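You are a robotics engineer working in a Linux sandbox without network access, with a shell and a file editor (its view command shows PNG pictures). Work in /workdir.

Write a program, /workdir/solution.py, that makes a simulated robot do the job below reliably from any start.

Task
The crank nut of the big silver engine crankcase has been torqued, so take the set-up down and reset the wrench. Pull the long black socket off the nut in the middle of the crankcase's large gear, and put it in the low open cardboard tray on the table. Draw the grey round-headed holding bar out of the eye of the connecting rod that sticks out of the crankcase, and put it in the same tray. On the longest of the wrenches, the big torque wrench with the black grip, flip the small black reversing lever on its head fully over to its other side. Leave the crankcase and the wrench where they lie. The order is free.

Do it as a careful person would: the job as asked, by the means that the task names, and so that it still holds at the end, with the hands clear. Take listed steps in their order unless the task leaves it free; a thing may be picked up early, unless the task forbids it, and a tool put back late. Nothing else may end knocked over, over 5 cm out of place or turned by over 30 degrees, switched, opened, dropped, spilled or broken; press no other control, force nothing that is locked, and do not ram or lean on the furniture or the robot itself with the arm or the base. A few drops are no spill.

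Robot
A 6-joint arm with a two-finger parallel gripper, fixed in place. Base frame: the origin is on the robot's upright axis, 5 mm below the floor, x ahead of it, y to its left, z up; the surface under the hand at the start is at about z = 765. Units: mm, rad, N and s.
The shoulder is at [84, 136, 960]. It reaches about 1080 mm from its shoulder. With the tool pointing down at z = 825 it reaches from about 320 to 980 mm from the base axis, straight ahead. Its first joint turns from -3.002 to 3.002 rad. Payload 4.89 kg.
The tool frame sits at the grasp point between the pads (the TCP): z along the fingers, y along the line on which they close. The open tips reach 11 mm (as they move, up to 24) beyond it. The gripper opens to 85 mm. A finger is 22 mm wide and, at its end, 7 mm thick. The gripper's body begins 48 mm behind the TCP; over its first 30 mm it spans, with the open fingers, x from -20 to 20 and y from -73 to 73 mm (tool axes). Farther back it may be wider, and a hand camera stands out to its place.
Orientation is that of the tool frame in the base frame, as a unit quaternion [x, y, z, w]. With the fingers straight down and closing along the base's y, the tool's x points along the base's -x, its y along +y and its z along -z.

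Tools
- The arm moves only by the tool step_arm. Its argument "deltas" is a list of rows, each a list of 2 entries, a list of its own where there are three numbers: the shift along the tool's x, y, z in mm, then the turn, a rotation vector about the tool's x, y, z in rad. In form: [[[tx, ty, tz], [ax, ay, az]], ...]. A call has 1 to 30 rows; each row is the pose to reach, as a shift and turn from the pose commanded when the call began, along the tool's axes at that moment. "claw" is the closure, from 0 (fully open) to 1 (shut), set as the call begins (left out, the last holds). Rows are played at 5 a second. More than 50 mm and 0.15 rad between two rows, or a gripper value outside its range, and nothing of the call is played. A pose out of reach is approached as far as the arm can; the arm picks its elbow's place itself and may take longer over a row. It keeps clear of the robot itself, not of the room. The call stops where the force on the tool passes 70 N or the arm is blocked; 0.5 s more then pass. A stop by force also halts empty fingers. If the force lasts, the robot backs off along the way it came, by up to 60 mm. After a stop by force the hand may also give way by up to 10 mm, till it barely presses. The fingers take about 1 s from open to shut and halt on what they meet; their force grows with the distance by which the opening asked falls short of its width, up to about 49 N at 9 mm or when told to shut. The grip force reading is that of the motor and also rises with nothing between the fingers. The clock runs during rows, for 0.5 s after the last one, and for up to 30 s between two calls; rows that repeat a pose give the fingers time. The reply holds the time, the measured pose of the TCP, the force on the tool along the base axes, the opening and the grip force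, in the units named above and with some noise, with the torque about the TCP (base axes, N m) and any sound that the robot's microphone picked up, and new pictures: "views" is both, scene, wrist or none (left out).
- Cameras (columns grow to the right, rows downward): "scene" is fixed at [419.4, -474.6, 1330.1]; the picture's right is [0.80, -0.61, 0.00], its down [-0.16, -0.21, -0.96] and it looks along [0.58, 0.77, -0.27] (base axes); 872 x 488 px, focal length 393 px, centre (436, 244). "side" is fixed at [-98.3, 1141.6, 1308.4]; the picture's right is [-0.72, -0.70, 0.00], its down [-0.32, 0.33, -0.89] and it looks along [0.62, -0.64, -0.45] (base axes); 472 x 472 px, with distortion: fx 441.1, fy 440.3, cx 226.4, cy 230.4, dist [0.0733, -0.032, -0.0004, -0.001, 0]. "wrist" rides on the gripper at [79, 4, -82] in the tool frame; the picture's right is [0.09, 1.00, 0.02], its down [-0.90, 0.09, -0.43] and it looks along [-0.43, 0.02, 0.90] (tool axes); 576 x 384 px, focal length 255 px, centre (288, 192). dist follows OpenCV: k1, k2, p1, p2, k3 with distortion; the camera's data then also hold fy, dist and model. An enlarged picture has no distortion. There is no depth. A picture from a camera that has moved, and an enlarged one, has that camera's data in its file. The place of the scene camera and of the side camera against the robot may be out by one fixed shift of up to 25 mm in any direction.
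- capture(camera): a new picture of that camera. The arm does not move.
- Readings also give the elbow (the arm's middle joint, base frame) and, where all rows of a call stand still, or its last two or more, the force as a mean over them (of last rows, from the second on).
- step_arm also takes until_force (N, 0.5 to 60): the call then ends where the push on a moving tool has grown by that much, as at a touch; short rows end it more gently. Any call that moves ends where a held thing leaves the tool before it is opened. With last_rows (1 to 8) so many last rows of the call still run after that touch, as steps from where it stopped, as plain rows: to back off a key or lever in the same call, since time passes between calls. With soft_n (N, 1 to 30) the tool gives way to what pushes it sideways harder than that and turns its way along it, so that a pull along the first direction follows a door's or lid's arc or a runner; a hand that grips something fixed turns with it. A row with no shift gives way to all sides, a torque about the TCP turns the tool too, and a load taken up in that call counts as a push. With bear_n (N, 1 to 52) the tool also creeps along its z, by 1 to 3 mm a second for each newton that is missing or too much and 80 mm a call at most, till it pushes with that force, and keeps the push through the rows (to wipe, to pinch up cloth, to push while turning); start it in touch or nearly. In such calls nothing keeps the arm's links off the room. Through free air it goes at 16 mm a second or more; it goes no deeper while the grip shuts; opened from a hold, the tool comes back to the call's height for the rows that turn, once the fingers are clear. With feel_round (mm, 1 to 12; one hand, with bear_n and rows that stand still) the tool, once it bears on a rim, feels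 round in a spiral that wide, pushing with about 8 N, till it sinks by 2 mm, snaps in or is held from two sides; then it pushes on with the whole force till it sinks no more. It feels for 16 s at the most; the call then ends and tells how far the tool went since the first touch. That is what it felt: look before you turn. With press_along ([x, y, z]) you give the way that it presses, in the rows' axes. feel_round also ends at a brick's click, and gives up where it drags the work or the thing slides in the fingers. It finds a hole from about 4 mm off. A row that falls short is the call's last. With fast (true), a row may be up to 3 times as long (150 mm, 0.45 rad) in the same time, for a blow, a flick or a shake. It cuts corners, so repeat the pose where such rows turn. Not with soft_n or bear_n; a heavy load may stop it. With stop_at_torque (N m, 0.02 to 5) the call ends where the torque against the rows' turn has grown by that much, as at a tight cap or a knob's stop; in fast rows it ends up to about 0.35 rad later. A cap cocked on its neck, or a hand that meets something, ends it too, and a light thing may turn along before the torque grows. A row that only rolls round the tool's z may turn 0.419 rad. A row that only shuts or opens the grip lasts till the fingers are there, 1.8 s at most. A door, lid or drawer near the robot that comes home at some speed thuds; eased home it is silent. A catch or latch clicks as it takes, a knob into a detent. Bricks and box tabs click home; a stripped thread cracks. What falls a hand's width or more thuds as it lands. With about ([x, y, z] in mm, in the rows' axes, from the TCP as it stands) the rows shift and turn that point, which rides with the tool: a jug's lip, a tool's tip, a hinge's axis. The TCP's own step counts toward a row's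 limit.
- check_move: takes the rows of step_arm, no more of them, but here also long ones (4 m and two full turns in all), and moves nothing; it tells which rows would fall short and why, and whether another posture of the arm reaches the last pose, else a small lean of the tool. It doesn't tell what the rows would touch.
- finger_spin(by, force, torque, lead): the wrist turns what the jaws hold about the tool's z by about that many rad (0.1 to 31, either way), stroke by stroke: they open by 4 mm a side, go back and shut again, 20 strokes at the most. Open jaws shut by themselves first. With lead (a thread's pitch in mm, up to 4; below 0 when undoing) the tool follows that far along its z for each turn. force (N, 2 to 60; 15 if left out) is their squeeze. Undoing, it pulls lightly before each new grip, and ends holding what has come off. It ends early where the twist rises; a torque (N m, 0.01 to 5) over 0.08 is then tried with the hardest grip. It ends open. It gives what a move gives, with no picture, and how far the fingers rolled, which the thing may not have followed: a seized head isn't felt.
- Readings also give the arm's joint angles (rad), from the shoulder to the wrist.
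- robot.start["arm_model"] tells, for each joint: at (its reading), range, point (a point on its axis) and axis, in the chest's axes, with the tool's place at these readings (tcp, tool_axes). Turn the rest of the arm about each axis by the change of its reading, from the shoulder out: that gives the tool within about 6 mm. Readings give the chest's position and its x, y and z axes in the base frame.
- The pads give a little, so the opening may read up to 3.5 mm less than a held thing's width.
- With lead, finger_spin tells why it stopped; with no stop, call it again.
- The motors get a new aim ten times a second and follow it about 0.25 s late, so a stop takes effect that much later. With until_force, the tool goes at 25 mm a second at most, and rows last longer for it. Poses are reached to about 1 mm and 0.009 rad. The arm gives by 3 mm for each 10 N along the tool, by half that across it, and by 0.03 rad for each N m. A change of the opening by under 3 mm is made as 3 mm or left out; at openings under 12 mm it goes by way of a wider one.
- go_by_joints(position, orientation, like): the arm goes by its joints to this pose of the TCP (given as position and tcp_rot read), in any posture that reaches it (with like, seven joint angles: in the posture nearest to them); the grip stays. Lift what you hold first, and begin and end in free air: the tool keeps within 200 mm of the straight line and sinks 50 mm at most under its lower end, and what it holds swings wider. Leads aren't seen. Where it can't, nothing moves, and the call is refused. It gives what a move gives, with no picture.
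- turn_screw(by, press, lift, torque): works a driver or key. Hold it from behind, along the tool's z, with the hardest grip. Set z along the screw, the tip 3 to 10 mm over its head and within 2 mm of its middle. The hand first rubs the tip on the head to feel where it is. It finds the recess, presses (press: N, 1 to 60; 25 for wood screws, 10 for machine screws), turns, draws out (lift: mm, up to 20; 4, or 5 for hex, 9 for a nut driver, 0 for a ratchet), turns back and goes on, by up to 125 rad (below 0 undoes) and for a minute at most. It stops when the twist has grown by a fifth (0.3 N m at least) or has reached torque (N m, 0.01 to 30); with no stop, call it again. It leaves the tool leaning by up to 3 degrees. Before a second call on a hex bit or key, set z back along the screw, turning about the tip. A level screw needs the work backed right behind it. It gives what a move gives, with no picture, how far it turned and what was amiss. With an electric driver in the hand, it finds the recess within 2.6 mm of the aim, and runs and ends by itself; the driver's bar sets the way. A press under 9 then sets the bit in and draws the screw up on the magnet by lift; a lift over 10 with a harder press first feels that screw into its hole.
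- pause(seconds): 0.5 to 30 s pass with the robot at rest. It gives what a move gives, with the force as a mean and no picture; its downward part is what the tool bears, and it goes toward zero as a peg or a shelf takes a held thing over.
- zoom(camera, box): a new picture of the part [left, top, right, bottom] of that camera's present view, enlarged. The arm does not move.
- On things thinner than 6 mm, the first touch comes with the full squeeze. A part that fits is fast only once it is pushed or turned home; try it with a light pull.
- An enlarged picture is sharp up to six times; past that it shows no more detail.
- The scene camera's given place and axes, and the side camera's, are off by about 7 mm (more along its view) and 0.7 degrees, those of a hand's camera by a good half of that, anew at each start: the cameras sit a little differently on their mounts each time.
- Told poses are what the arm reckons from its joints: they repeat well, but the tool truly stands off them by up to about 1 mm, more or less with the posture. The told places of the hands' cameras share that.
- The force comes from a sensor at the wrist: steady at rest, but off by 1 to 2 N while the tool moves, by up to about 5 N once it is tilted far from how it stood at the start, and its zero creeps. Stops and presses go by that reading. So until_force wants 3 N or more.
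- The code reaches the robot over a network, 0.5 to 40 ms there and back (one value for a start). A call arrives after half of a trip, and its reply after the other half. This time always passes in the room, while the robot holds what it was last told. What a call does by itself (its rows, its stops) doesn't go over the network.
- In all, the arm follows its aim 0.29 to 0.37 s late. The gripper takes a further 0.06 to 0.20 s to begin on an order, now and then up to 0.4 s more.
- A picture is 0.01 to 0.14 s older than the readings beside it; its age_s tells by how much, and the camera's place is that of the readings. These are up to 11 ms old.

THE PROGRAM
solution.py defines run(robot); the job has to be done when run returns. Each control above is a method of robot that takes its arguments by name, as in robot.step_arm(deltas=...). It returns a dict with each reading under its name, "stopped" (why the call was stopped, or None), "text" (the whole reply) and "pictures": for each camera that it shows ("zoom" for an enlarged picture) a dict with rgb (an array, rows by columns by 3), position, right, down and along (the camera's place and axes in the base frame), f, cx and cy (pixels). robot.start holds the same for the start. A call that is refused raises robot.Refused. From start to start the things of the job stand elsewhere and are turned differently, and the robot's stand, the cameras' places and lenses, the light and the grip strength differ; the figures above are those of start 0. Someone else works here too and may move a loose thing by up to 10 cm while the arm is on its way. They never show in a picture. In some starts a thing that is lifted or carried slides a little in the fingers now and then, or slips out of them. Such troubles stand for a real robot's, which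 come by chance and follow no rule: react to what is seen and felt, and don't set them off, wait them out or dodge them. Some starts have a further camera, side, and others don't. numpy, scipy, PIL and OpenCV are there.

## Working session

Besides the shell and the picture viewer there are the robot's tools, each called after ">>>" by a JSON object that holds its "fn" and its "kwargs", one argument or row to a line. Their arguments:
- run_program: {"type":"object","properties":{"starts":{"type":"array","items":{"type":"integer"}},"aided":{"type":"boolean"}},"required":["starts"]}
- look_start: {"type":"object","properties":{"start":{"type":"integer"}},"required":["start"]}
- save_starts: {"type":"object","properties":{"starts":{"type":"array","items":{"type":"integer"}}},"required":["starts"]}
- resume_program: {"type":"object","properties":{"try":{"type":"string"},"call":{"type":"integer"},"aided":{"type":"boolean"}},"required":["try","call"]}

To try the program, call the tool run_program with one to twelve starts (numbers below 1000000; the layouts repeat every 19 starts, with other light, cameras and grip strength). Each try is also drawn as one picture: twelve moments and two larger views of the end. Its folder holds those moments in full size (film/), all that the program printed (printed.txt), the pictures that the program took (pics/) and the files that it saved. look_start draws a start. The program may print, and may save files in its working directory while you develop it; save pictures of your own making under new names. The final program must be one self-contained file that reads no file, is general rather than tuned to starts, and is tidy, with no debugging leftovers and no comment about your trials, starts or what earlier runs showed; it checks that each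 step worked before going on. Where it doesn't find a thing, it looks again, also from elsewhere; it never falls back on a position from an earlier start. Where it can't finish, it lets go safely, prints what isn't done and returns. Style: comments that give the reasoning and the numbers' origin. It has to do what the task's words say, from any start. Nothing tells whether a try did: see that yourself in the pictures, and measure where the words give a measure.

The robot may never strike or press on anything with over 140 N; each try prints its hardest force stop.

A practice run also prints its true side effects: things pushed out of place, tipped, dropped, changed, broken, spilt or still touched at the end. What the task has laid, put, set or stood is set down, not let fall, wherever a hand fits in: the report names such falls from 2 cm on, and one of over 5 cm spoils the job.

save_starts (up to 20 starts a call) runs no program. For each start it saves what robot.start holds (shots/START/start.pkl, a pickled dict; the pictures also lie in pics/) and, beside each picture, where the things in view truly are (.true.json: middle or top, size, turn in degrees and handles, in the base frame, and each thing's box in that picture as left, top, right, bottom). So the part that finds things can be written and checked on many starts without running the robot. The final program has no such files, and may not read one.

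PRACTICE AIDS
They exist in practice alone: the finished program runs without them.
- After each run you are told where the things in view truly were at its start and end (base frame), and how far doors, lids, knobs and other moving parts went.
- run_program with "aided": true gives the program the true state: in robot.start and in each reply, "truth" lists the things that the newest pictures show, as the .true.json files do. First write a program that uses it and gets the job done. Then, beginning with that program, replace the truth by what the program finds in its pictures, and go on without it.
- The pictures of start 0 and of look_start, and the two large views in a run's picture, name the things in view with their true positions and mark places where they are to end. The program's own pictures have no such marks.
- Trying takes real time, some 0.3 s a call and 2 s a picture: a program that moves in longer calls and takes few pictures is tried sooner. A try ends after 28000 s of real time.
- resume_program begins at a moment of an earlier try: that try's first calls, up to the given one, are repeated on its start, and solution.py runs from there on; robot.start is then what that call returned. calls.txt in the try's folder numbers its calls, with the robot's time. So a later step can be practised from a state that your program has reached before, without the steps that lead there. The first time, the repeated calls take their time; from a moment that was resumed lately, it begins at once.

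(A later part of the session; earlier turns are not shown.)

>>> {"fn": "run_program", "kwargs": {
  "starts": [41001,41002,41003,41004,41005,41006,41007,41008,41009,41010,41011,41012]
}}

```text
start 41001: the program ran to its end; ended at 188 s after 93 calls; force stops 0; side effects: none; picture: runs/040_start41001/film.png
truly, at the start (base frame, mm): deep socket middle [758.0, 240.0, 952.0], turned -105.0 degrees; card tray top [368.0, 790.0, 755.0], turned -173.0 degrees; crank holding bar middle [762.0, 137.0, 890.0], turned -108.0 degrees; lube cap middle [526.0, 173.0, 843.0], turned 59.0 degrees
truly, at the end (base frame, mm): deep socket middle [408.0, 821.0, 794.0], turned -18.0 degrees; card tray top [368.0, 790.0, 755.0], turned -173.0 degrees; crank holding bar middle [329.0, 774.0, 770.0], turned 7.0 degrees; large torque wrench reversing lever middle [723.0, 437.0, 778.0], turned to 50.0 degrees (shut 0.0, open 50.0); large torque wrench square drive middle [732.0, 467.0, 783.0], turned to -0.0 degrees (shut 0.0, open 360.0); small idler gear middle [837.0, 258.0, 928.0], turned to -0.0 degrees (shut 0.0, open 360.0); crank nut middle [773.0, 234.0, 922.0], turned -105.0 degrees; small torque wrench setting grip middle [623.0, 503.0, 768.0], turned to 0.0 degrees (shut 0.0, open 270.0); engine crankcase middle [840.0, 369.0, 845.0], turned -105.0 degrees; large starter gear middle [780.0, 231.0, 908.0], turned to 0.0 degrees (shut 0.0, open 360.0); can lid middle [758.0, 772.0, 934.0], turned -12.0 degrees; bubble wrap middle [768.0, 520.0, 755.0]; small torque wrench middle [755.0, 578.0, 769.0], turned -150.0 degrees; small torque wrench reversing lever middle [797.0, 589.0, 771.0], turned to 0.0 degrees (shut 0.0, open 50.0);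 taper punch middle [719.0, 590.0, 758.0], turned 119.0 degrees; extension bar middle [829.0, 579.0, 769.0], turned -150.0 degrees
truly, parts that move: large starter gear turns from 0 (shut) to 360 (open) degrees: 0 at the start, 0 to 0 on the way, 0 at the end; small idler gear turns from 0 (shut) to 360 (open) degrees: -0 at the start, -0 to -0 on the way, -0 at the end; crankshaft turns from 0 (shut) to 360 (open) degrees: -0.2 at the start, -0.2 to -0.2 on the way, -0.2 at the end; connecting rod turns from 0 (shut) to 360 (open) degrees: -12.3 at the start, -12.3 to -12.2 on the way, -12.3 at the end; cam chain turns from -100 (shut) to 100 (open) degrees: -1.5 at the start, -1.5 to -1.5 on the way, -1.5 at the end; cam chain turns from -100 (shut) to 100 (open) degrees: 1.4 at the start, 1.4 to 1.4 on the way, 1.4 at the end; chain tensioner guide turns from 0 (shut) to 12 (open) degrees: -0 at the start, -0 to -0 on the way, -0 at the end; cam chain turns from -100 (shut) to 100 (open) degrees: -5.5 at the start, -5.6 to -5.5 on the way, -5.6 at the end
Done: socket and bar are in the tray, and the lever is over.

start 41002: the program ran to its end; ended at 186 s after 93 calls; force stops 0; side effects: none; picture: runs/040_start41002/film.png
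truly, at the start (base frame, mm): deep socket middle [805.0, 268.0, 965.0], turned -105.0 degrees; card tray top [453.0, 805.0, 769.0], turned 134.0 degrees; crank holding bar middle [808.0, 165.0, 903.0], turned -109.0 degrees; measuring jug middle [420.0, 438.0, 837.0], turned -67.0 degrees
truly, at the end (base frame, mm): deep socket middle [500.0, 792.0, 808.0], turned -71.0 degrees; card tray top [453.0, 805.0, 769.0], turned 134.0 degrees; crank holding bar middle [422.0, 832.0, 783.0], turned -46.0 degrees; large torque wrench reversing lever middle [771.0, 465.0, 791.0], turned to 50.0 degrees (shut 0.0, open 50.0); large torque wrench square drive middle [780.0, 495.0, 796.0], turned to -0.0 degrees (shut 0.0, open 360.0); crank nut middle [820.0, 262.0, 935.0], turned -105.0 degrees; small idler gear middle [884.0, 286.0, 942.0], turned to -0.0 degrees (shut 0.0, open 360.0); small torque wrench setting grip middle [672.0, 532.0, 782.0], turned to 0.0 degrees (shut 0.0, open 270.0); large starter gear middle [826.0, 260.0, 921.0], turned to 0.0 degrees (shut 0.0, open 360.0); engine crankcase middle [888.0, 397.0, 858.0], turned -105.0 degrees; bubble wrap middle [817.0, 548.0, 768.0]; small torque wrench middle [805.0, 606.0, 782.0], turned -151.0 degrees; large torque wrench middle [724.0, 355.0, 779.0], turned -112.0 degrees; taper punch middle [768.0, 619.0, 772.0], turned 119.0 degrees; can lid middle [810.0, 801.0, 947.0], turned -13.0 degrees; crankshaft middle [845.0, 252.0, 881.0], turned to -0.2 degrees (shut 0.0, open 360.0)
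truly, parts that move: large starter gear turns from 0 (shut) to 360 (open) degrees: 0 at the start, 0 to 0 on the way, 0 at the end; small idler gear turns from 0 (shut) to 360 (open) degrees: -0 at the start, -0 to -0 on the way, -0 at the end; crankshaft turns from 0 (shut) to 360 (open) degrees: -0.2 at the start, -0.2 to -0.2 on the way, -0.2 at the end; connecting rod turns from 0 (shut) to 360 (open) degrees: -12.3 at the start, -12.3 to -12.3 on the way, -12.3 at the end; cam chain turns from -100 (shut) to 100 (open) degrees: -1.5 at the start, -1.5 to -1.5 on the way, -1.5 at the end; cam chain turns from -100 (shut) to 100 (open) degrees: 1.4 at the start, 1.4 to 1.4 on the way, 1.4 at the end; chain tensioner guide turns from 0 (shut) to 12 (open) degrees: -0 at the start, -0 to -0 on the way, -0 at the end; cam chain turns from -100 (shut) to 100 (open) degrees: -5.5 at the start, -5.6 to -5.5 on the way, -5.6 at the end
Done: socket and bar are in the tray, and the lever is over.

start 41003: the program ran to its end; ended at 177 s after 90 calls; force stops 0; side effects: none; picture: runs/040_start41003/film.png
truly, at the start (base frame, mm): deep socket middle [811.0, 201.0, 969.0], turned -109.0 degrees; card tray top [454.0, 396.0, 772.0], turned -69.0 degrees; crank holding bar middle [808.0, 98.0, 907.0], turned -112.0 degrees; low cardboard tray middle [454.0, 396.0, 792.0], turned -69.0 degrees; large torque wrench setting grip middle [618.0, 80.0, 787.0], turned to 0.0 degrees (shut 0.0, open 270.0)
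truly, at the end (base frame, mm): deep socket middle [494.0, 367.0, 811.0], turned -93.0 degrees; card tray top [454.0, 396.0, 772.0], turned -69.0 degrees; crank holding bar middle [438.0, 430.0, 787.0], turned -69.0 degrees; large torque wrench reversing lever middle [790.0, 400.0, 795.0], turned to 50.0 degrees (shut 0.0, open 50.0); large torque wrench square drive middle [801.0, 429.0, 799.0], turned to -0.0 degrees (shut 0.0, open 360.0); small torque wrench setting grip middle [694.0, 473.0, 785.0], turned to 0.0 degrees (shut 0.0, open 270.0); crank nut middle [825.0, 194.0, 938.0], turned -109.0 degrees; small idler gear middle [891.0, 214.0, 945.0], turned to -0.0 degrees (shut 0.0, open 360.0); bubble wrap middle [839.0, 480.0, 771.0]; large starter gear middle [832.0, 191.0, 924.0], turned to 0.0 degrees (shut 0.0, open 360.0); small torque wrench middle [831.0, 538.0, 785.0], turned -154.0 degrees; can lid middle [848.0, 732.0, 951.0], turned -16.0 degrees; engine crankcase middle [901.0, 325.0, 861.0], turned -109.0 degrees; taper punch middle [795.0, 553.0, 775.0], turned 115.0 degrees; large torque wrench middle [735.0, 293.0, 783.0], turned -116.0 degrees; extension bar middle [905.0, 535.0, 785.0], turned -154.0 degrees
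truly, parts that move: large torque wrench setting grip turns from 0 (shut) to 270 (open) degrees: 0 at the start, 0 to 0 on the way, 0 at the end; large starter gear turns from 0 (shut) to 360 (open) degrees: 0 at the start, 0 to 0 on the way, 0 at the end; small idler gear turns from 0 (shut) to 360 (open) degrees: -0 at the start, -0 to -0 on the way, -0 at the end; crankshaft turns from 0 (shut) to 360 (open) degrees: -0.2 at the start, -0.2 to -0.2 on the way, -0.2 at the end; connecting rod turns from 0 (shut) to 360 (open) degrees: -12.3 at the start, -12.3 to -12.3 on the way, -12.3 at the end; cam chain turns from -100 (shut) to 100 (open) degrees: -1.5 at the start, -1.5 to -1.5 on the way, -1.5 at the end; chain tensioner guide turns from 0 (shut) to 12 (open) degrees: -0 at the start, -0 to -0 on the way, -0 at the end; cam chain turns from -100 (shut) to 100 (open) degrees: 1.4 at the start, 1.4 to 1.4 on the way, 1.4 at the end
Done: socket and bar are in the tray, and the lever is over.

start 41004: the program ran to its end; ended at 191 s after 96 calls; force stops 0; side effects: none; picture: runs/040_start41004/film.png
truly, at the start (base frame, mm): deep socket middle [245.0, -770.0, 964.0], turned 160.0 degrees; card tray top [664.0, -489.0, 767.0], turned -100.0 degrees; crank holding bar middle [141.0, -765.0, 902.0], turned 156.0 degrees; large torque wrench reversing lever middle [447.0, -748.0, 790.0], turned to -0.0 degrees (shut 0.0, open 50.0)
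truly, at the end (base frame, mm): deep socket middle [684.0, -537.0, 806.0], turned -125.0 degrees; card tray top [664.0, -489.0, 767.0], turned -100.0 degrees; crank holding bar middle [664.0, -456.0, 782.0], turned -100.0 degrees; large torque wrench reversing lever middle [444.0, -753.0, 790.0], turned to 50.0 degrees (shut 0.0, open 50.0); large torque wrench square drive middle [473.0, -765.0, 795.0], turned to -0.0 degrees (shut 0.0, open 360.0); crank nut middle [238.0, -784.0, 934.0], turned 160.0 degrees; small idler gear middle [256.0, -851.0, 940.0], turned to -0.0 degrees (shut 0.0, open 360.0); small torque wrench setting grip middle [519.0, -660.0, 780.0], turned to 0.0 degrees (shut 0.0, open 270.0); large starter gear middle [234.0, -791.0, 920.0], turned to 0.0 degrees (shut 0.0, open 360.0); engine crankcase middle [366.0, -863.0, 857.0], turned 160.0 degrees; bubble wrap middle [523.0, -805.0, 767.0]; small torque wrench middle [581.0, -798.0, 781.0], turned 114.0 degrees; can lid middle [775.0, -819.0, 946.0], turned -107.0 degrees; taper punch middle [597.0, -763.0, 770.0], turned 24.0 degrees; large torque wrench middle [339.0, -695.0, 778.0], turned 153.0 degrees; extension bar middle [576.0, -872.0, 781.0], turned 114.0 degrees
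truly, parts that move: large torque wrench reversing lever turns from 0 (shut) to 50 (open) degrees: -0 at the start, -0 to 50 on the way, 50 at the end; large starter gear turns from 0 (shut) to 360 (open) degrees: 0 at the start, 0 to 0 on the way, 0 at the end; small idler gear turns from 0 (shut) to 360 (open) degrees: -0 at the start, -0 to -0 on the way, -0 at the end; crankshaft turns from 0 (shut) to 360 (open) degrees: -0.2 at the start, -0.2 to -0.2 on the way, -0.2 at the end; connecting rod turns from 0 (shut) to 360 (open) degrees: -12.3 at the start, -12.3 to -12.1 on the way, -12.3 at the end; cam chain turns from -100 (shut) to 100 (open) degrees: -1.5 at the start, -1.5 to -1.5 on the way, -1.5 at the end; cam chain turns from -100 (shut) to 100 (open) degrees: 1.4 at the start, 1.4 to 1.4 on the way, 1.4 at the end; chain tensioner guide turns from 0 (shut) to 12 (open) degrees: -0 at the start, -0 to -0 on the way, -0 at the end
Done: socket and bar are in the tray, and the lever is over.

start 41005: the program ran to its end; ended at 190 s after 96 calls; force stops 0; side effects: none; picture: runs/040_start41005/film.png
truly, at the start (base frame, mm): deep socket middle [812.0, 211.0, 956.0], turned -107.0 degrees; card tray top [438.0, 514.0, 760.0], turned -37.0 degrees; crank holding bar middle [812.0, 108.0, 894.0], turned -111.0 degrees
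truly, at the end (base frame, mm): deep socket middle [490.0, 509.0, 799.0], turned -66.0 degrees; card tray top [438.0, 514.0, 760.0], turned -37.0 degrees; crank holding bar middle [405.0, 540.0, 774.0], turned -37.0 degrees; large torque wrench reversing lever middle [785.0, 409.0, 782.0], turned to 50.0 degrees (shut 0.0, open 50.0); large torque wrench square drive middle [795.0, 439.0, 787.0], turned to -0.0 degrees (shut 0.0, open 360.0); crank nut middle [827.0, 205.0, 926.0], turned -107.0 degrees; small idler gear middle [892.0, 226.0, 932.0], turned to -0.0 degrees (shut 0.0, open 360.0); small torque wrench setting grip middle [688.0, 479.0, 772.0], turned to 0.0 degrees (shut 0.0, open 270.0); large starter gear middle [833.0, 202.0, 912.0], turned to 0.0 degrees (shut 0.0, open 360.0); engine crankcase middle [899.0, 337.0, 849.0], turned -107.0 degrees; bubble wrap middle [833.0, 491.0, 759.0]; small torque wrench middle [822.0, 549.0, 773.0], turned -153.0 degrees; can lid middle [833.0, 743.0, 938.0], turned -14.0 degrees; taper punch middle [786.0, 563.0, 763.0], turned 117.0 degrees; large torque wrench middle [735.0, 300.0, 770.0], turned -113.0 degrees; extension bar middle [896.0, 548.0, 773.0], turned -153.0 degrees
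truly, parts that move: large starter gear turns from 0 (shut) to 360 (open) degrees: 0 at the start, 0 to 0 on the way, 0 at the end; small idler gear turns from 0 (shut) to 360 (open) degrees: -0 at the start, -0 to -0 on the way, -0 at the end; crankshaft turns from 0 (shut) to 360 (open) degrees: -0.2 at the start, -0.2 to -0.2 on the way, -0.2 at the end; connecting rod turns from 0 (shut) to 360 (open) degrees: -12.3 at the start, -12.3 to -12.2 on the way, -12.3 at the end; cam chain turns from -100 (shut) to 100 (open) degrees: -1.5 at the start, -1.5 to -1.5 on the way, -1.5 at the end; cam chain turns from -100 (shut) to 100 (open) degrees: 1.4 at the start, 1.4 to 1.4 on the way, 1.4 at the end; chain tensioner guide turns from 0 (shut) to 12 (open) degrees: -0 at the start, -0 to -0 on the way, -0 at the end; cam chain turns from -100 (shut) to 100 (open) degrees: -5.5 at the start, -5.6 to -5.5 on the way, -5.6 at the end
Done: socket and bar are in the tray, and the lever is over.

start 41006: the program ran to its end; ended at 185 s after 96 calls; force stops 0; side effects: none; picture: runs/040_start41006/film.png
truly, at the start (base frame, mm): deep socket middle [779.0, 291.0, 965.0], turned -105.0 degrees; card tray top [456.0, 751.0, 768.0], turned -28.0 degrees; crank holding bar middle [784.0, 187.0, 903.0], turned -108.0 degrees; large torque wrench reversing lever middle [739.0, 490.0, 791.0], turned to -0.0 degrees (shut 0.0, open 50.0)
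truly, at the end (base frame, mm): deep socket middle [503.0, 752.0, 807.0], turned -52.0 degrees; card tray top [456.0, 751.0, 768.0], turned -28.0 degrees; crank holding bar middle [422.0, 780.0, 782.0], turned -29.0 degrees; large torque wrench reversing lever middle [745.0, 488.0, 791.0], turned to 50.0 degrees (shut 0.0, open 50.0); large torque wrench square drive middle [753.0, 518.0, 795.0], turned to -0.0 degrees (shut 0.0, open 360.0); small idler gear middle [859.0, 309.0, 941.0], turned to -0.0 degrees (shut 0.0, open 360.0); large starter gear middle [801.0, 282.0, 920.0], turned to 0.0 degrees (shut 0.0, open 360.0); small torque wrench setting grip middle [644.0, 553.0, 781.0], turned to 0.0 degrees (shut 0.0, open 270.0); engine crankcase middle [861.0, 420.0, 857.0], turned -105.0 degrees; bubble wrap middle [789.0, 571.0, 767.0]; small torque wrench middle [776.0, 628.0, 781.0], turned -150.0 degrees; large torque wrench middle [698.0, 377.0, 779.0], turned -112.0 degrees; small torque wrench reversing lever middle [818.0, 640.0, 784.0], turned to 0.0 degrees (shut 0.0, open 50.0); taper punch middle [739.0, 641.0, 771.0], turned 119.0 degrees; can lid middle [779.0, 823.0, 947.0], turned -12.0 degrees; crankshaft middle [820.0, 275.0, 880.0], turned to -0.2 degrees (shut 0.0, open 360.0)
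truly, parts that move: large torque wrench reversing lever turns from 0 (shut) to 50 (open) degrees: -0 at the start, -0 to 50 on the way, 50 at the end; large starter gear turns from 0 (shut) to 360 (open) degrees: 0 at the start, 0 to 0 on the way, 0 at the end; small idler gear turns from 0 (shut) to 360 (open) degrees: -0 at the start, -0 to -0 on the way, -0 at the end; crankshaft turns from 0 (shut) to 360 (open) degrees: -0.2 at the start, -0.2 to -0.2 on the way, -0.2 at the end; connecting rod turns from 0 (shut) to 360 (open) degrees: -12.3 at the start, -12.3 to -12.1 on the way, -12.3 at the end; cam chain turns from -100 (shut) to 100 (open) degrees: -1.5 at the start, -1.5 to -1.5 on the way, -1.5 at the end; cam chain turns from -100 (shut) to 100 (open) degrees: 1.4 at the start, 1.4 to 1.4 on the way, 1.4 at the end; chain tensioner guide turns from 0 (shut) to 12 (open) degrees: -0 at the start, -0 to -0 on the way, -0 at the end
Done: socket and bar are in the tray, and the lever is over.

start 41007: the program ran to its end; ended at 203 s after 102 calls; force stops 0; side effects: none; picture: runs/040_start41007/film.png
truly, at the start (base frame, mm): deep socket middle [694.0, -521.0, 957.0], turned -157.0 degrees; card tray top [851.0, 112.0, 761.0], turned 149.0 degrees; crank holding bar middle [614.0, -588.0, 895.0], turned -161.0 degrees; large torque wrench setting grip middle [475.0, -458.0, 776.0], turned to 0.0 degrees (shut 0.0, open 270.0); large starter gear middle [700.0, -543.0, 913.0], turned to 0.0 degrees (shut 0.0, open 360.0); connecting rod middle [646.0, -576.0, 874.0], turned to -12.3 degrees (shut 0.0, open 360.0); funnel middle [610.0, -138.0, 819.0], turned 91.0 degrees; cam chain middle [595.0, -562.0, 805.0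], turned to -3.1 degrees (shut -100.0, open 100.0); cam chain middle [607.0, -579.0, 815.0], turned to -5.5 degrees (shut -100.0, open 100.0); crankshaft middle [705.0, -563.0, 873.0], turned to -0.2 degrees (shut 0.0, open 360.0)
truly, at the end (base frame, mm): deep socket middle [854.0, 62.0, 800.0], turned -145.0 degrees; card tray top [851.0, 112.0, 761.0], turned 149.0 degrees; crank holding bar middle [871.0, 149.0, 776.0], turned -121.0 degrees; large torque wrench reversing lever middle [829.0, -374.0, 783.0], turned to 50.0 degrees (shut 0.0, open 50.0); large torque wrench square drive middle [858.0, -363.0, 788.0], turned to 0.0 degrees (shut 0.0, open 360.0); small idler gear middle [756.0, -573.0, 934.0], turned to -0.0 degrees (shut 0.0, open 360.0); large starter gear middle [700.0, -543.0, 913.0], turned to 0.0 degrees (shut 0.0, open 360.0); engine crankcase middle [846.0, -507.0, 850.0], turned -157.0 degrees; small torque wrench setting grip middle [819.0, -254.0, 774.0], turned to 0.0 degrees (shut 0.0, open 270.0); bubble wrap middle [921.0, -357.0, 760.0]; large torque wrench middle [712.0, -403.0, 771.0], turned -164.0 degrees; small torque wrench middle [959.0, -312.0, 774.0], turned 157.0 degrees; crankshaft middle [705.0, -563.0, 873.0], turned to -0.2 degrees (shut 0.0, open 360.0); taper punch middle [946.0, -275.0, 764.0], turned 67.0 degrees; small torque wrench reversing lever middle [994.0, -339.0, 777.0], turned to 0.0 degrees (shut 0.0, open 50.0); can lid middle [1115.0, -196.0, 939.0], turned -65.0 degrees
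truly, parts that move: large torque wrench setting grip turns from 0 (shut) to 270 (open) degrees: 0 at the start, 0 to 0 on the way, 0 at the end; large starter gear turns from 0 (shut) to 360 (open) degrees: 0 at the start, 0 to 0 on the way, 0 at the end; connecting rod turns from 0 (shut) to 360 (open) degrees: -12.3 at the start, -12.3 to -12.3 on the way, -12.3 at the end; cam chain turns from -100 (shut) to 100 (open) degrees: -3.1 at the start, -3.1 to -3.1 on the way, -3.1 at the end; cam chain turns from -100 (shut) to 100 (open) degrees: -5.5 at the start, -5.6 to -5.5 on the way, -5.6 at the end; crankshaft turns from 0 (shut) to 360 (open) degrees: -0.2 at the start, -0.2 to -0.2 on the way, -0.2 at the end; small idler gear turns from 0 (shut) to 360 (open) degrees: -0 at the start, -0 to -0 on the way, -0 at the end; cam chain turns from -100 (shut) to 100 (open) degrees: 1.4 at the start, 1.4 to 1.4 on the way, 1.4 at the end
Done: socket and bar are in the tray, and the lever is over.

start 41008: the program ran to its end; ended at 196 s after 102 calls; force stops 0; side effects: none; picture: runs/040_start41008/film.png
truly, at the start (base frame, mm): deep socket middle [828.0, 134.0, 960.0], turned -114.0 degrees; card tray top [523.0, 612.0, 764.0], turned 152.0 degrees; crank holding bar middle [816.0, 31.0, 898.0], turned -118.0 degrees; funnel middle [464.0, 322.0, 822.0], turned -140.0 degrees
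truly, at the end (base frame, mm): deep socket middle [571.0, 613.0, 803.0], turned -60.0 degrees; card tray top [523.0, 612.0, 764.0], turned 152.0 degrees; crank holding bar middle [482.0, 635.0, 779.0], turned -29.0 degrees; large torque wrench reversing lever middle [826.0, 334.0, 786.0], turned to 50.0 degrees (shut 0.0, open 50.0); large torque wrench square drive middle [839.0, 362.0, 791.0], turned to -0.0 degrees (shut 0.0, open 360.0); crank nut middle [842.0, 126.0, 930.0], turned -114.0 degrees; small idler gear middle [910.0, 139.0, 937.0], turned to -0.0 degrees (shut 0.0, open 360.0); small torque wrench setting grip middle [737.0, 415.0, 777.0], turned to 0.0 degrees (shut 0.0, open 270.0); large starter gear middle [848.0, 122.0, 916.0], turned to 0.0 degrees (shut 0.0, open 360.0); engine crankcase middle [930.0, 249.0, 853.0], turned -114.0 degrees; bubble wrap middle [882.0, 409.0, 763.0]; small torque wrench middle [879.0, 468.0, 777.0], turned -160.0 degrees; large torque wrench middle [761.0, 233.0, 774.0], turned -121.0 degrees; taper punch middle [845.0, 486.0, 767.0], turned 110.0 degrees; small torque wrench reversing lever middle [923.0, 472.0, 780.0], turned to 0.0 degrees (shut 0.0, open 50.0); can lid middle [913.0, 659.0, 942.0], turned -21.0 degrees
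truly, parts that move: large starter gear turns from 0 (shut) to 360 (open) degrees: 0 at the start, 0 to 0 on the way, 0 at the end; small idler gear turns from 0 (shut) to 360 (open) degrees: -0 at the start, -0 to -0 on the way, -0 at the end; crankshaft turns from 0 (shut) to 360 (open) degrees: -0.2 at the start, -0.2 to -0.2 on the way, -0.2 at the end; connecting rod turns from 0 (shut) to 360 (open) degrees: -12.3 at the start, -12.3 to -11.9 on the way, -12.3 at the end; cam chain turns from -100 (shut) to 100 (open) degrees: -1.5 at the start, -1.5 to -1.5 on the way, -1.5 at the end; cam chain turns from -100 (shut) to 100 (open) degrees: 1.4 at the start, 1.4 to 1.4 on the way, 1.4 at the end; chain tensioner guide turns from 0 (shut) to 12 (open) degrees: -0 at the start, -0 to -0 on the way, -0 at the end; cam chain turns from -100 (shut) to 100 (open) degrees: -5.5 at the start, -5.6 to -5.5 on the way, -5.6 at the end
Done: socket and bar are in the tray, and the lever is over.

start 41009: the program ran to its end; ended at 189 s after 96 calls; force stops 0; side effects: none; picture: runs/040_start41009/film.png
truly, at the start (base frame, mm): deep socket middle [817.0, 234.0, 962.0], turned -106.0 degrees; card tray top [496.0, 566.0, 765.0], turned -91.0 degrees; crank holding bar middle [819.0, 130.0, 900.0], turned -110.0 degrees; large torque wrench reversing lever middle [781.0, 434.0, 788.0], turned to -0.0 degrees (shut 0.0, open 50.0); low cardboard tray middle [496.0, 566.0, 786.0], turned -91.0 degrees
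truly, at the end (base frame, mm): deep socket middle [530.0, 591.0, 804.0], turned -29.0 degrees; card tray top [496.0, 566.0, 765.0], turned -91.0 degrees; crank holding bar middle [436.0, 563.0, 780.0], turned -2.0 degrees; large torque wrench reversing lever middle [785.0, 432.0, 788.0], turned to 50.0 degrees (shut 0.0, open 50.0); large torque wrench square drive middle [796.0, 461.0, 792.0], turned to 0.0 degrees (shut 0.0, open 360.0); crank nut middle [832.0, 228.0, 931.0], turned -106.0 degrees; small idler gear middle [896.0, 250.0, 938.0], turned to -0.0 degrees (shut 0.0, open 360.0); small torque wrench setting grip middle [688.0, 500.0, 778.0], turned to 0.0 degrees (shut 0.0, open 270.0); large starter gear middle [838.0, 225.0, 917.0], turned to 0.0 degrees (shut 0.0, open 360.0); engine crankcase middle [901.0, 362.0, 854.0], turned -106.0 degrees; bubble wrap middle [832.0, 514.0, 765.0]; small torque wrench middle [821.0, 571.0, 779.0], turned -152.0 degrees; large torque wrench middle [732.0, 324.0, 776.0], turned -115.0 degrees; taper punch middle [785.0, 585.0, 768.0], turned 118.0 degrees; can lid middle [828.0, 766.0, 944.0], turned -14.0 degrees; crankshaft middle [856.0, 217.0, 877.0], turned to -0.2 degrees (shut 0.0, open 360.0)
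truly, parts that move: large torque wrench reversing lever turns from 0 (shut) to 50 (open) degrees: -0 at the start, -0 to 50 on the way, 50 at the end; large starter gear turns from 0 (shut) to 360 (open) degrees: 0 at the start, 0 to 0 on the way, 0 at the end; small idler gear turns from 0 (shut) to 360 (open) degrees: -0 at the start, -0 to -0 on the way, -0 at the end; crankshaft turns from 0 (shut) to 360 (open) degrees: -0.2 at the start, -0.2 to -0.2 on the way, -0.2 at the end; connecting rod turns from 0 (shut) to 360 (open) degrees: -12.3 at the start, -12.3 to -12 on the way, -12.3 at the end; cam chain turns from -100 (shut) to 100 (open) degrees: -1.5 at the start, -1.5 to -1.5 on the way, -1.5 at the end; cam chain turns from -100 (shut) to 100 (open) degrees: 1.4 at the start, 1.4 to 1.4 on the way, 1.4 at the end; chain tensioner guide turns from 0 (shut) to 12 (open) degrees: -0 at the start, -0 to -0 on the way, -0 at the end
Done: socket and bar are in the tray, and the lever is over.

start 41010: the program ran to its end; ended at 185 s after 90 calls; force stops 0; side effects: none; picture: runs/040_start41010/film.png
truly, at the start (base frame, mm): deep socket middle [435.0, 720.0, 952.0], turned -63.0 degrees; card tray top [37.0, 630.0, 756.0], turned -24.0 degrees; crank holding bar middle [508.0, 647.0, 890.0], turned -66.0 degrees; lid middle [267.0, 393.0, 967.0], turned 79.0 degrees
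truly, at the end (base frame, mm): deep socket middle [87.0, 638.0, 795.0], turned -50.0 degrees; card tray top [37.0, 630.0, 756.0], turned -24.0 degrees; crank holding bar middle [0.0, 651.0, 770.0], turned -25.0 degrees; large torque wrench reversing lever middle [277.0, 842.0, 778.0], turned to 50.0 degrees (shut 0.0, open 50.0); large torque wrench square drive middle [263.0, 870.0, 783.0], turned to -0.0 degrees (shut 0.0, open 360.0); crank nut middle [450.0, 726.0, 922.0], turned -63.0 degrees; small idler gear middle [482.0, 787.0, 928.0], turned to -0.0 degrees (shut 0.0, open 360.0); large starter gear middle [457.0, 728.0, 908.0], turned to 0.0 degrees (shut 0.0, open 360.0); small torque wrench setting grip middle [159.0, 824.0, 769.0], turned to 0.0 degrees (shut 0.0, open 270.0); engine crankcase middle [408.0, 871.0, 845.0], turned -62.0 degrees; bubble wrap middle [254.0, 934.0, 755.0]; large torque wrench middle [315.0, 728.0, 766.0], turned -70.0 degrees; small torque wrench middle [206.0, 968.0, 769.0], turned -108.0 degrees; crankshaft middle [476.0, 735.0, 868.0], turned to -0.2 degrees (shut 0.0, open 360.0); taper punch middle [170.0, 953.0, 758.0], turned 162.0 degrees; small torque wrench reversing lever middle [229.0, 1005.0, 771.0], turned to 0.0 degrees (shut 0.0, open 50.0)
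truly, parts that move: large starter gear turns from 0 (shut) to 360 (open) degrees: 0 at the start, 0 to 0 on the way, 0 at the end; small idler gear turns from 0 (shut) to 360 (open) degrees: -0 at the start, -0 to -0 on the way, -0 at the end; crankshaft turns from 0 (shut) to 360 (open) degrees: -0.2 at the start, -0.2 to -0.2 on the way, -0.2 at the end; connecting rod turns from 0 (shut) to 360 (open) degrees: -12.3 at the start, -12.3 to -12.3 on the way, -12.3 at the end; cam chain turns from -100 (shut) to 100 (open) degrees: -1.5 at the start, -1.5 to -1.5 on the way, -1.5 at the end; cam chain turns from -100 (shut) to 100 (open) degrees: 1.4 at the start, 1.4 to 1.4 on the way, 1.4 at the end; cam chain turns from -100 (shut) to 100 (open) degrees: -5.5 at the start, -5.6 to -5.5 on the way, -5.6 at the end; chain tensioner guide turns from 0 (shut) to 12 (open) degrees: -0 at the start, -0 to -0 on the way, -0 at the end
Done: socket and bar are in the tray, and the lever is over.

start 41011: the program ran to its end; ended at 211 s after 105 calls; force stops 0; side effects: none; picture: runs/040_start41011/film.png
truly, at the start (base frame, mm): deep socket middle [784.0, 162.0, 956.0], turned -111.0 degrees; card tray top [502.0, 761.0, 760.0], turned 133.0 degrees; crank holding bar middle [777.0, 59.0, 894.0], turned -114.0 degrees; bottle cap middle [903.0, -52.0, 944.0], turned -108.0 degrees; connecting rod middle [791.0, 90.0, 873.0], turned to -12.3 degrees (shut 0.0, open 360.0); chain tensioner guide middle [836.0, 4.0, 870.0], turned to -0.0 degrees (shut 0.0, open 12.0); large torque wrench setting grip middle [587.0, 48.0, 775.0], turned to 0.0 degrees (shut 0.0, open 270.0); large starter gear middle [804.0, 151.0, 912.0], turned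 to 0.0 degrees (shut 0.0, open 360.0)
truly, at the end (base frame, mm): deep socket middle [550.0, 749.0, 799.0], turned -74.0 degrees; card tray top [502.0, 761.0, 760.0], turned 133.0 degrees; crank holding bar middle [471.0, 792.0, 774.0], turned -47.0 degrees; large torque wrench reversing lever middle [771.0, 362.0, 782.0], turned to 50.0 degrees (shut 0.0, open 50.0); large torque wrench square drive middle [783.0, 391.0, 787.0], turned to -0.0 degrees (shut 0.0, open 360.0); small idler gear middle [865.0, 172.0, 933.0], turned to -0.0 degrees (shut 0.0, open 360.0); crank nut middle [798.0, 155.0, 926.0], turned -111.0 degrees; small torque wrench setting grip middle [677.0, 438.0, 773.0], turned to 0.0 degrees (shut 0.0, open 270.0); large starter gear middle [804.0, 151.0, 912.0], turned to 0.0 degrees (shut 0.0, open 360.0); engine crankcase middle [879.0, 282.0, 849.0], turned -111.0 degrees; bubble wrap middle [823.0, 440.0, 759.0]; can lid middle [840.0, 692.0, 938.0], turned -18.0 degrees; small torque wrench middle [816.0, 498.0, 773.0], turned -156.0 degrees; taper punch middle [781.0, 515.0, 762.0], turned 113.0 degrees; large torque wrench middle [713.0, 257.0, 770.0], turned -118.0 degrees; extension bar middle [890.0, 492.0, 773.0], turned -156.0 degrees
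truly, parts that move: connecting rod turns from 0 (shut) to 360 (open) degrees: -12.3 at the start, -12.3 to -12.2 on the way, -12.3 at the end; chain tensioner guide turns from 0 (shut) to 12 (open) degrees: -0 at the start, -0 to -0 on the way, -0 at the end; large torque wrench setting grip turns from 0 (shut) to 270 (open) degrees: 0 at the start, 0 to 0 on the way, 0 at the end; large starter gear turns from 0 (shut) to 360 (open) degrees: 0 at the start, 0 to 0 on the way, 0 at the end; small idler gear turns from 0 (shut) to 360 (open) degrees: -0 at the start, -0 to -0 on the way, -0 at the end; crankshaft turns from 0 (shut) to 360 (open) degrees: -0.2 at the start, -0.2 to -0.2 on the way, -0.2 at the end; cam chain turns from -100 (shut) to 100 (open) degrees: -1.5 at the start, -1.5 to -1.5 on the way, -1.5 at the end; cam chain turns from -100 (shut) to 100 (open) degrees: 1.4 at the start, 1.4 to 1.4 on the way, 1.4 at the end
Done: socket and bar are in the tray, and the lever is over.

start 41012: the program ran to its end; ended at 184 s after 90 calls; force stops 0; side effects: none; picture: runs/040_start41012/film.png
truly, at the start (base frame, mm): deep socket middle [749.0, -444.0, 953.0], turned -153.0 degrees; card tray top [745.0, 108.0, 756.0], turned -134.0 degrees; crank holding bar middle [674.0, -516.0, 891.0], turned -157.0 degrees; large torque wrench reversing lever middle [870.0, -281.0, 779.0], turned to -0.0 degrees (shut 0.0, open 50.0)
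truly, at the end (base frame, mm): deep socket middle [791.0, 95.0, 795.0], turned -77.0 degrees; card tray top [745.0, 108.0, 756.0], turned -134.0 degrees; crank holding bar middle [708.0, 138.0, 771.0], turned -45.0 degrees; large torque wrench reversing lever middle [872.0, -287.0, 779.0], turned to 50.0 degrees (shut 0.0, open 50.0); large torque wrench square drive middle [900.0, -274.0, 784.0], turned to 0.0 degrees (shut 0.0, open 360.0); crank nut middle [754.0, -459.0, 923.0], turned -153.0 degrees; small idler gear middle [815.0, -491.0, 929.0], turned to -0.0 degrees (shut 0.0, open 360.0); small torque wrench setting grip middle [854.0, -169.0, 769.0], turned to 0.0 degrees (shut 0.0, open 270.0); large starter gear middle [756.0, -466.0, 909.0], turned to 0.0 degrees (shut 0.0, open 360.0); engine crankcase middle [899.0, -419.0, 846.0], turned -153.0 degrees; bubble wrap middle [963.0, -264.0, 756.0]; small torque wrench middle [998.0, -217.0, 770.0], turned 161.0 degrees; large torque wrench middle [757.0, -323.0, 767.0], turned -161.0 degrees; taper punch middle [983.0, -181.0, 759.0], turned 71.0 degrees; small torque wrench reversing lever middle [1034.0, -241.0, 772.0], turned to 0.0 degrees (shut 0.0, open 50.0); can lid middle [1145.0, -89.0, 935.0], turned -60.0 degrees
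truly, parts that move: large torque wrench reversing lever turns from 0 (shut) to 50 (open) degrees: -0 at the start, -0 to 50 on the way, 50 at the end; large starter gear turns from 0 (shut) to 360 (open) degrees: 0 at the start, 0 to 0 on the way, 0 at the end; small idler gear turns from 0 (shut) to 360 (open) degrees: -0 at the start, -0 to -0 on the way, -0 at the end; crankshaft turns from 0 (shut) to 360 (open) degrees: -0.2 at the start, -0.2 to -0.2 on the way, -0.2 at the end; connecting rod turns from 0 (shut) to 360 (open) degrees: -12.3 at the start, -12.3 to -12 on the way, -12.3 at the end; cam chain turns from -100 (shut) to 100 (open) degrees: -1.5 at the start, -1.5 to -1.5 on the way, -1.5 at the end; cam chain turns from -100 (shut) to 100 (open) degrees: 1.4 at the start, 1.4 to 1.4 on the way, 1.4 at the end; chain tensioner guide turns from 0 (shut) to 12 (open) degrees: -0 at the start, -0 to -0 on the way, -0 at the end
Done: socket and bar are in the tray, and the lever is over.
```

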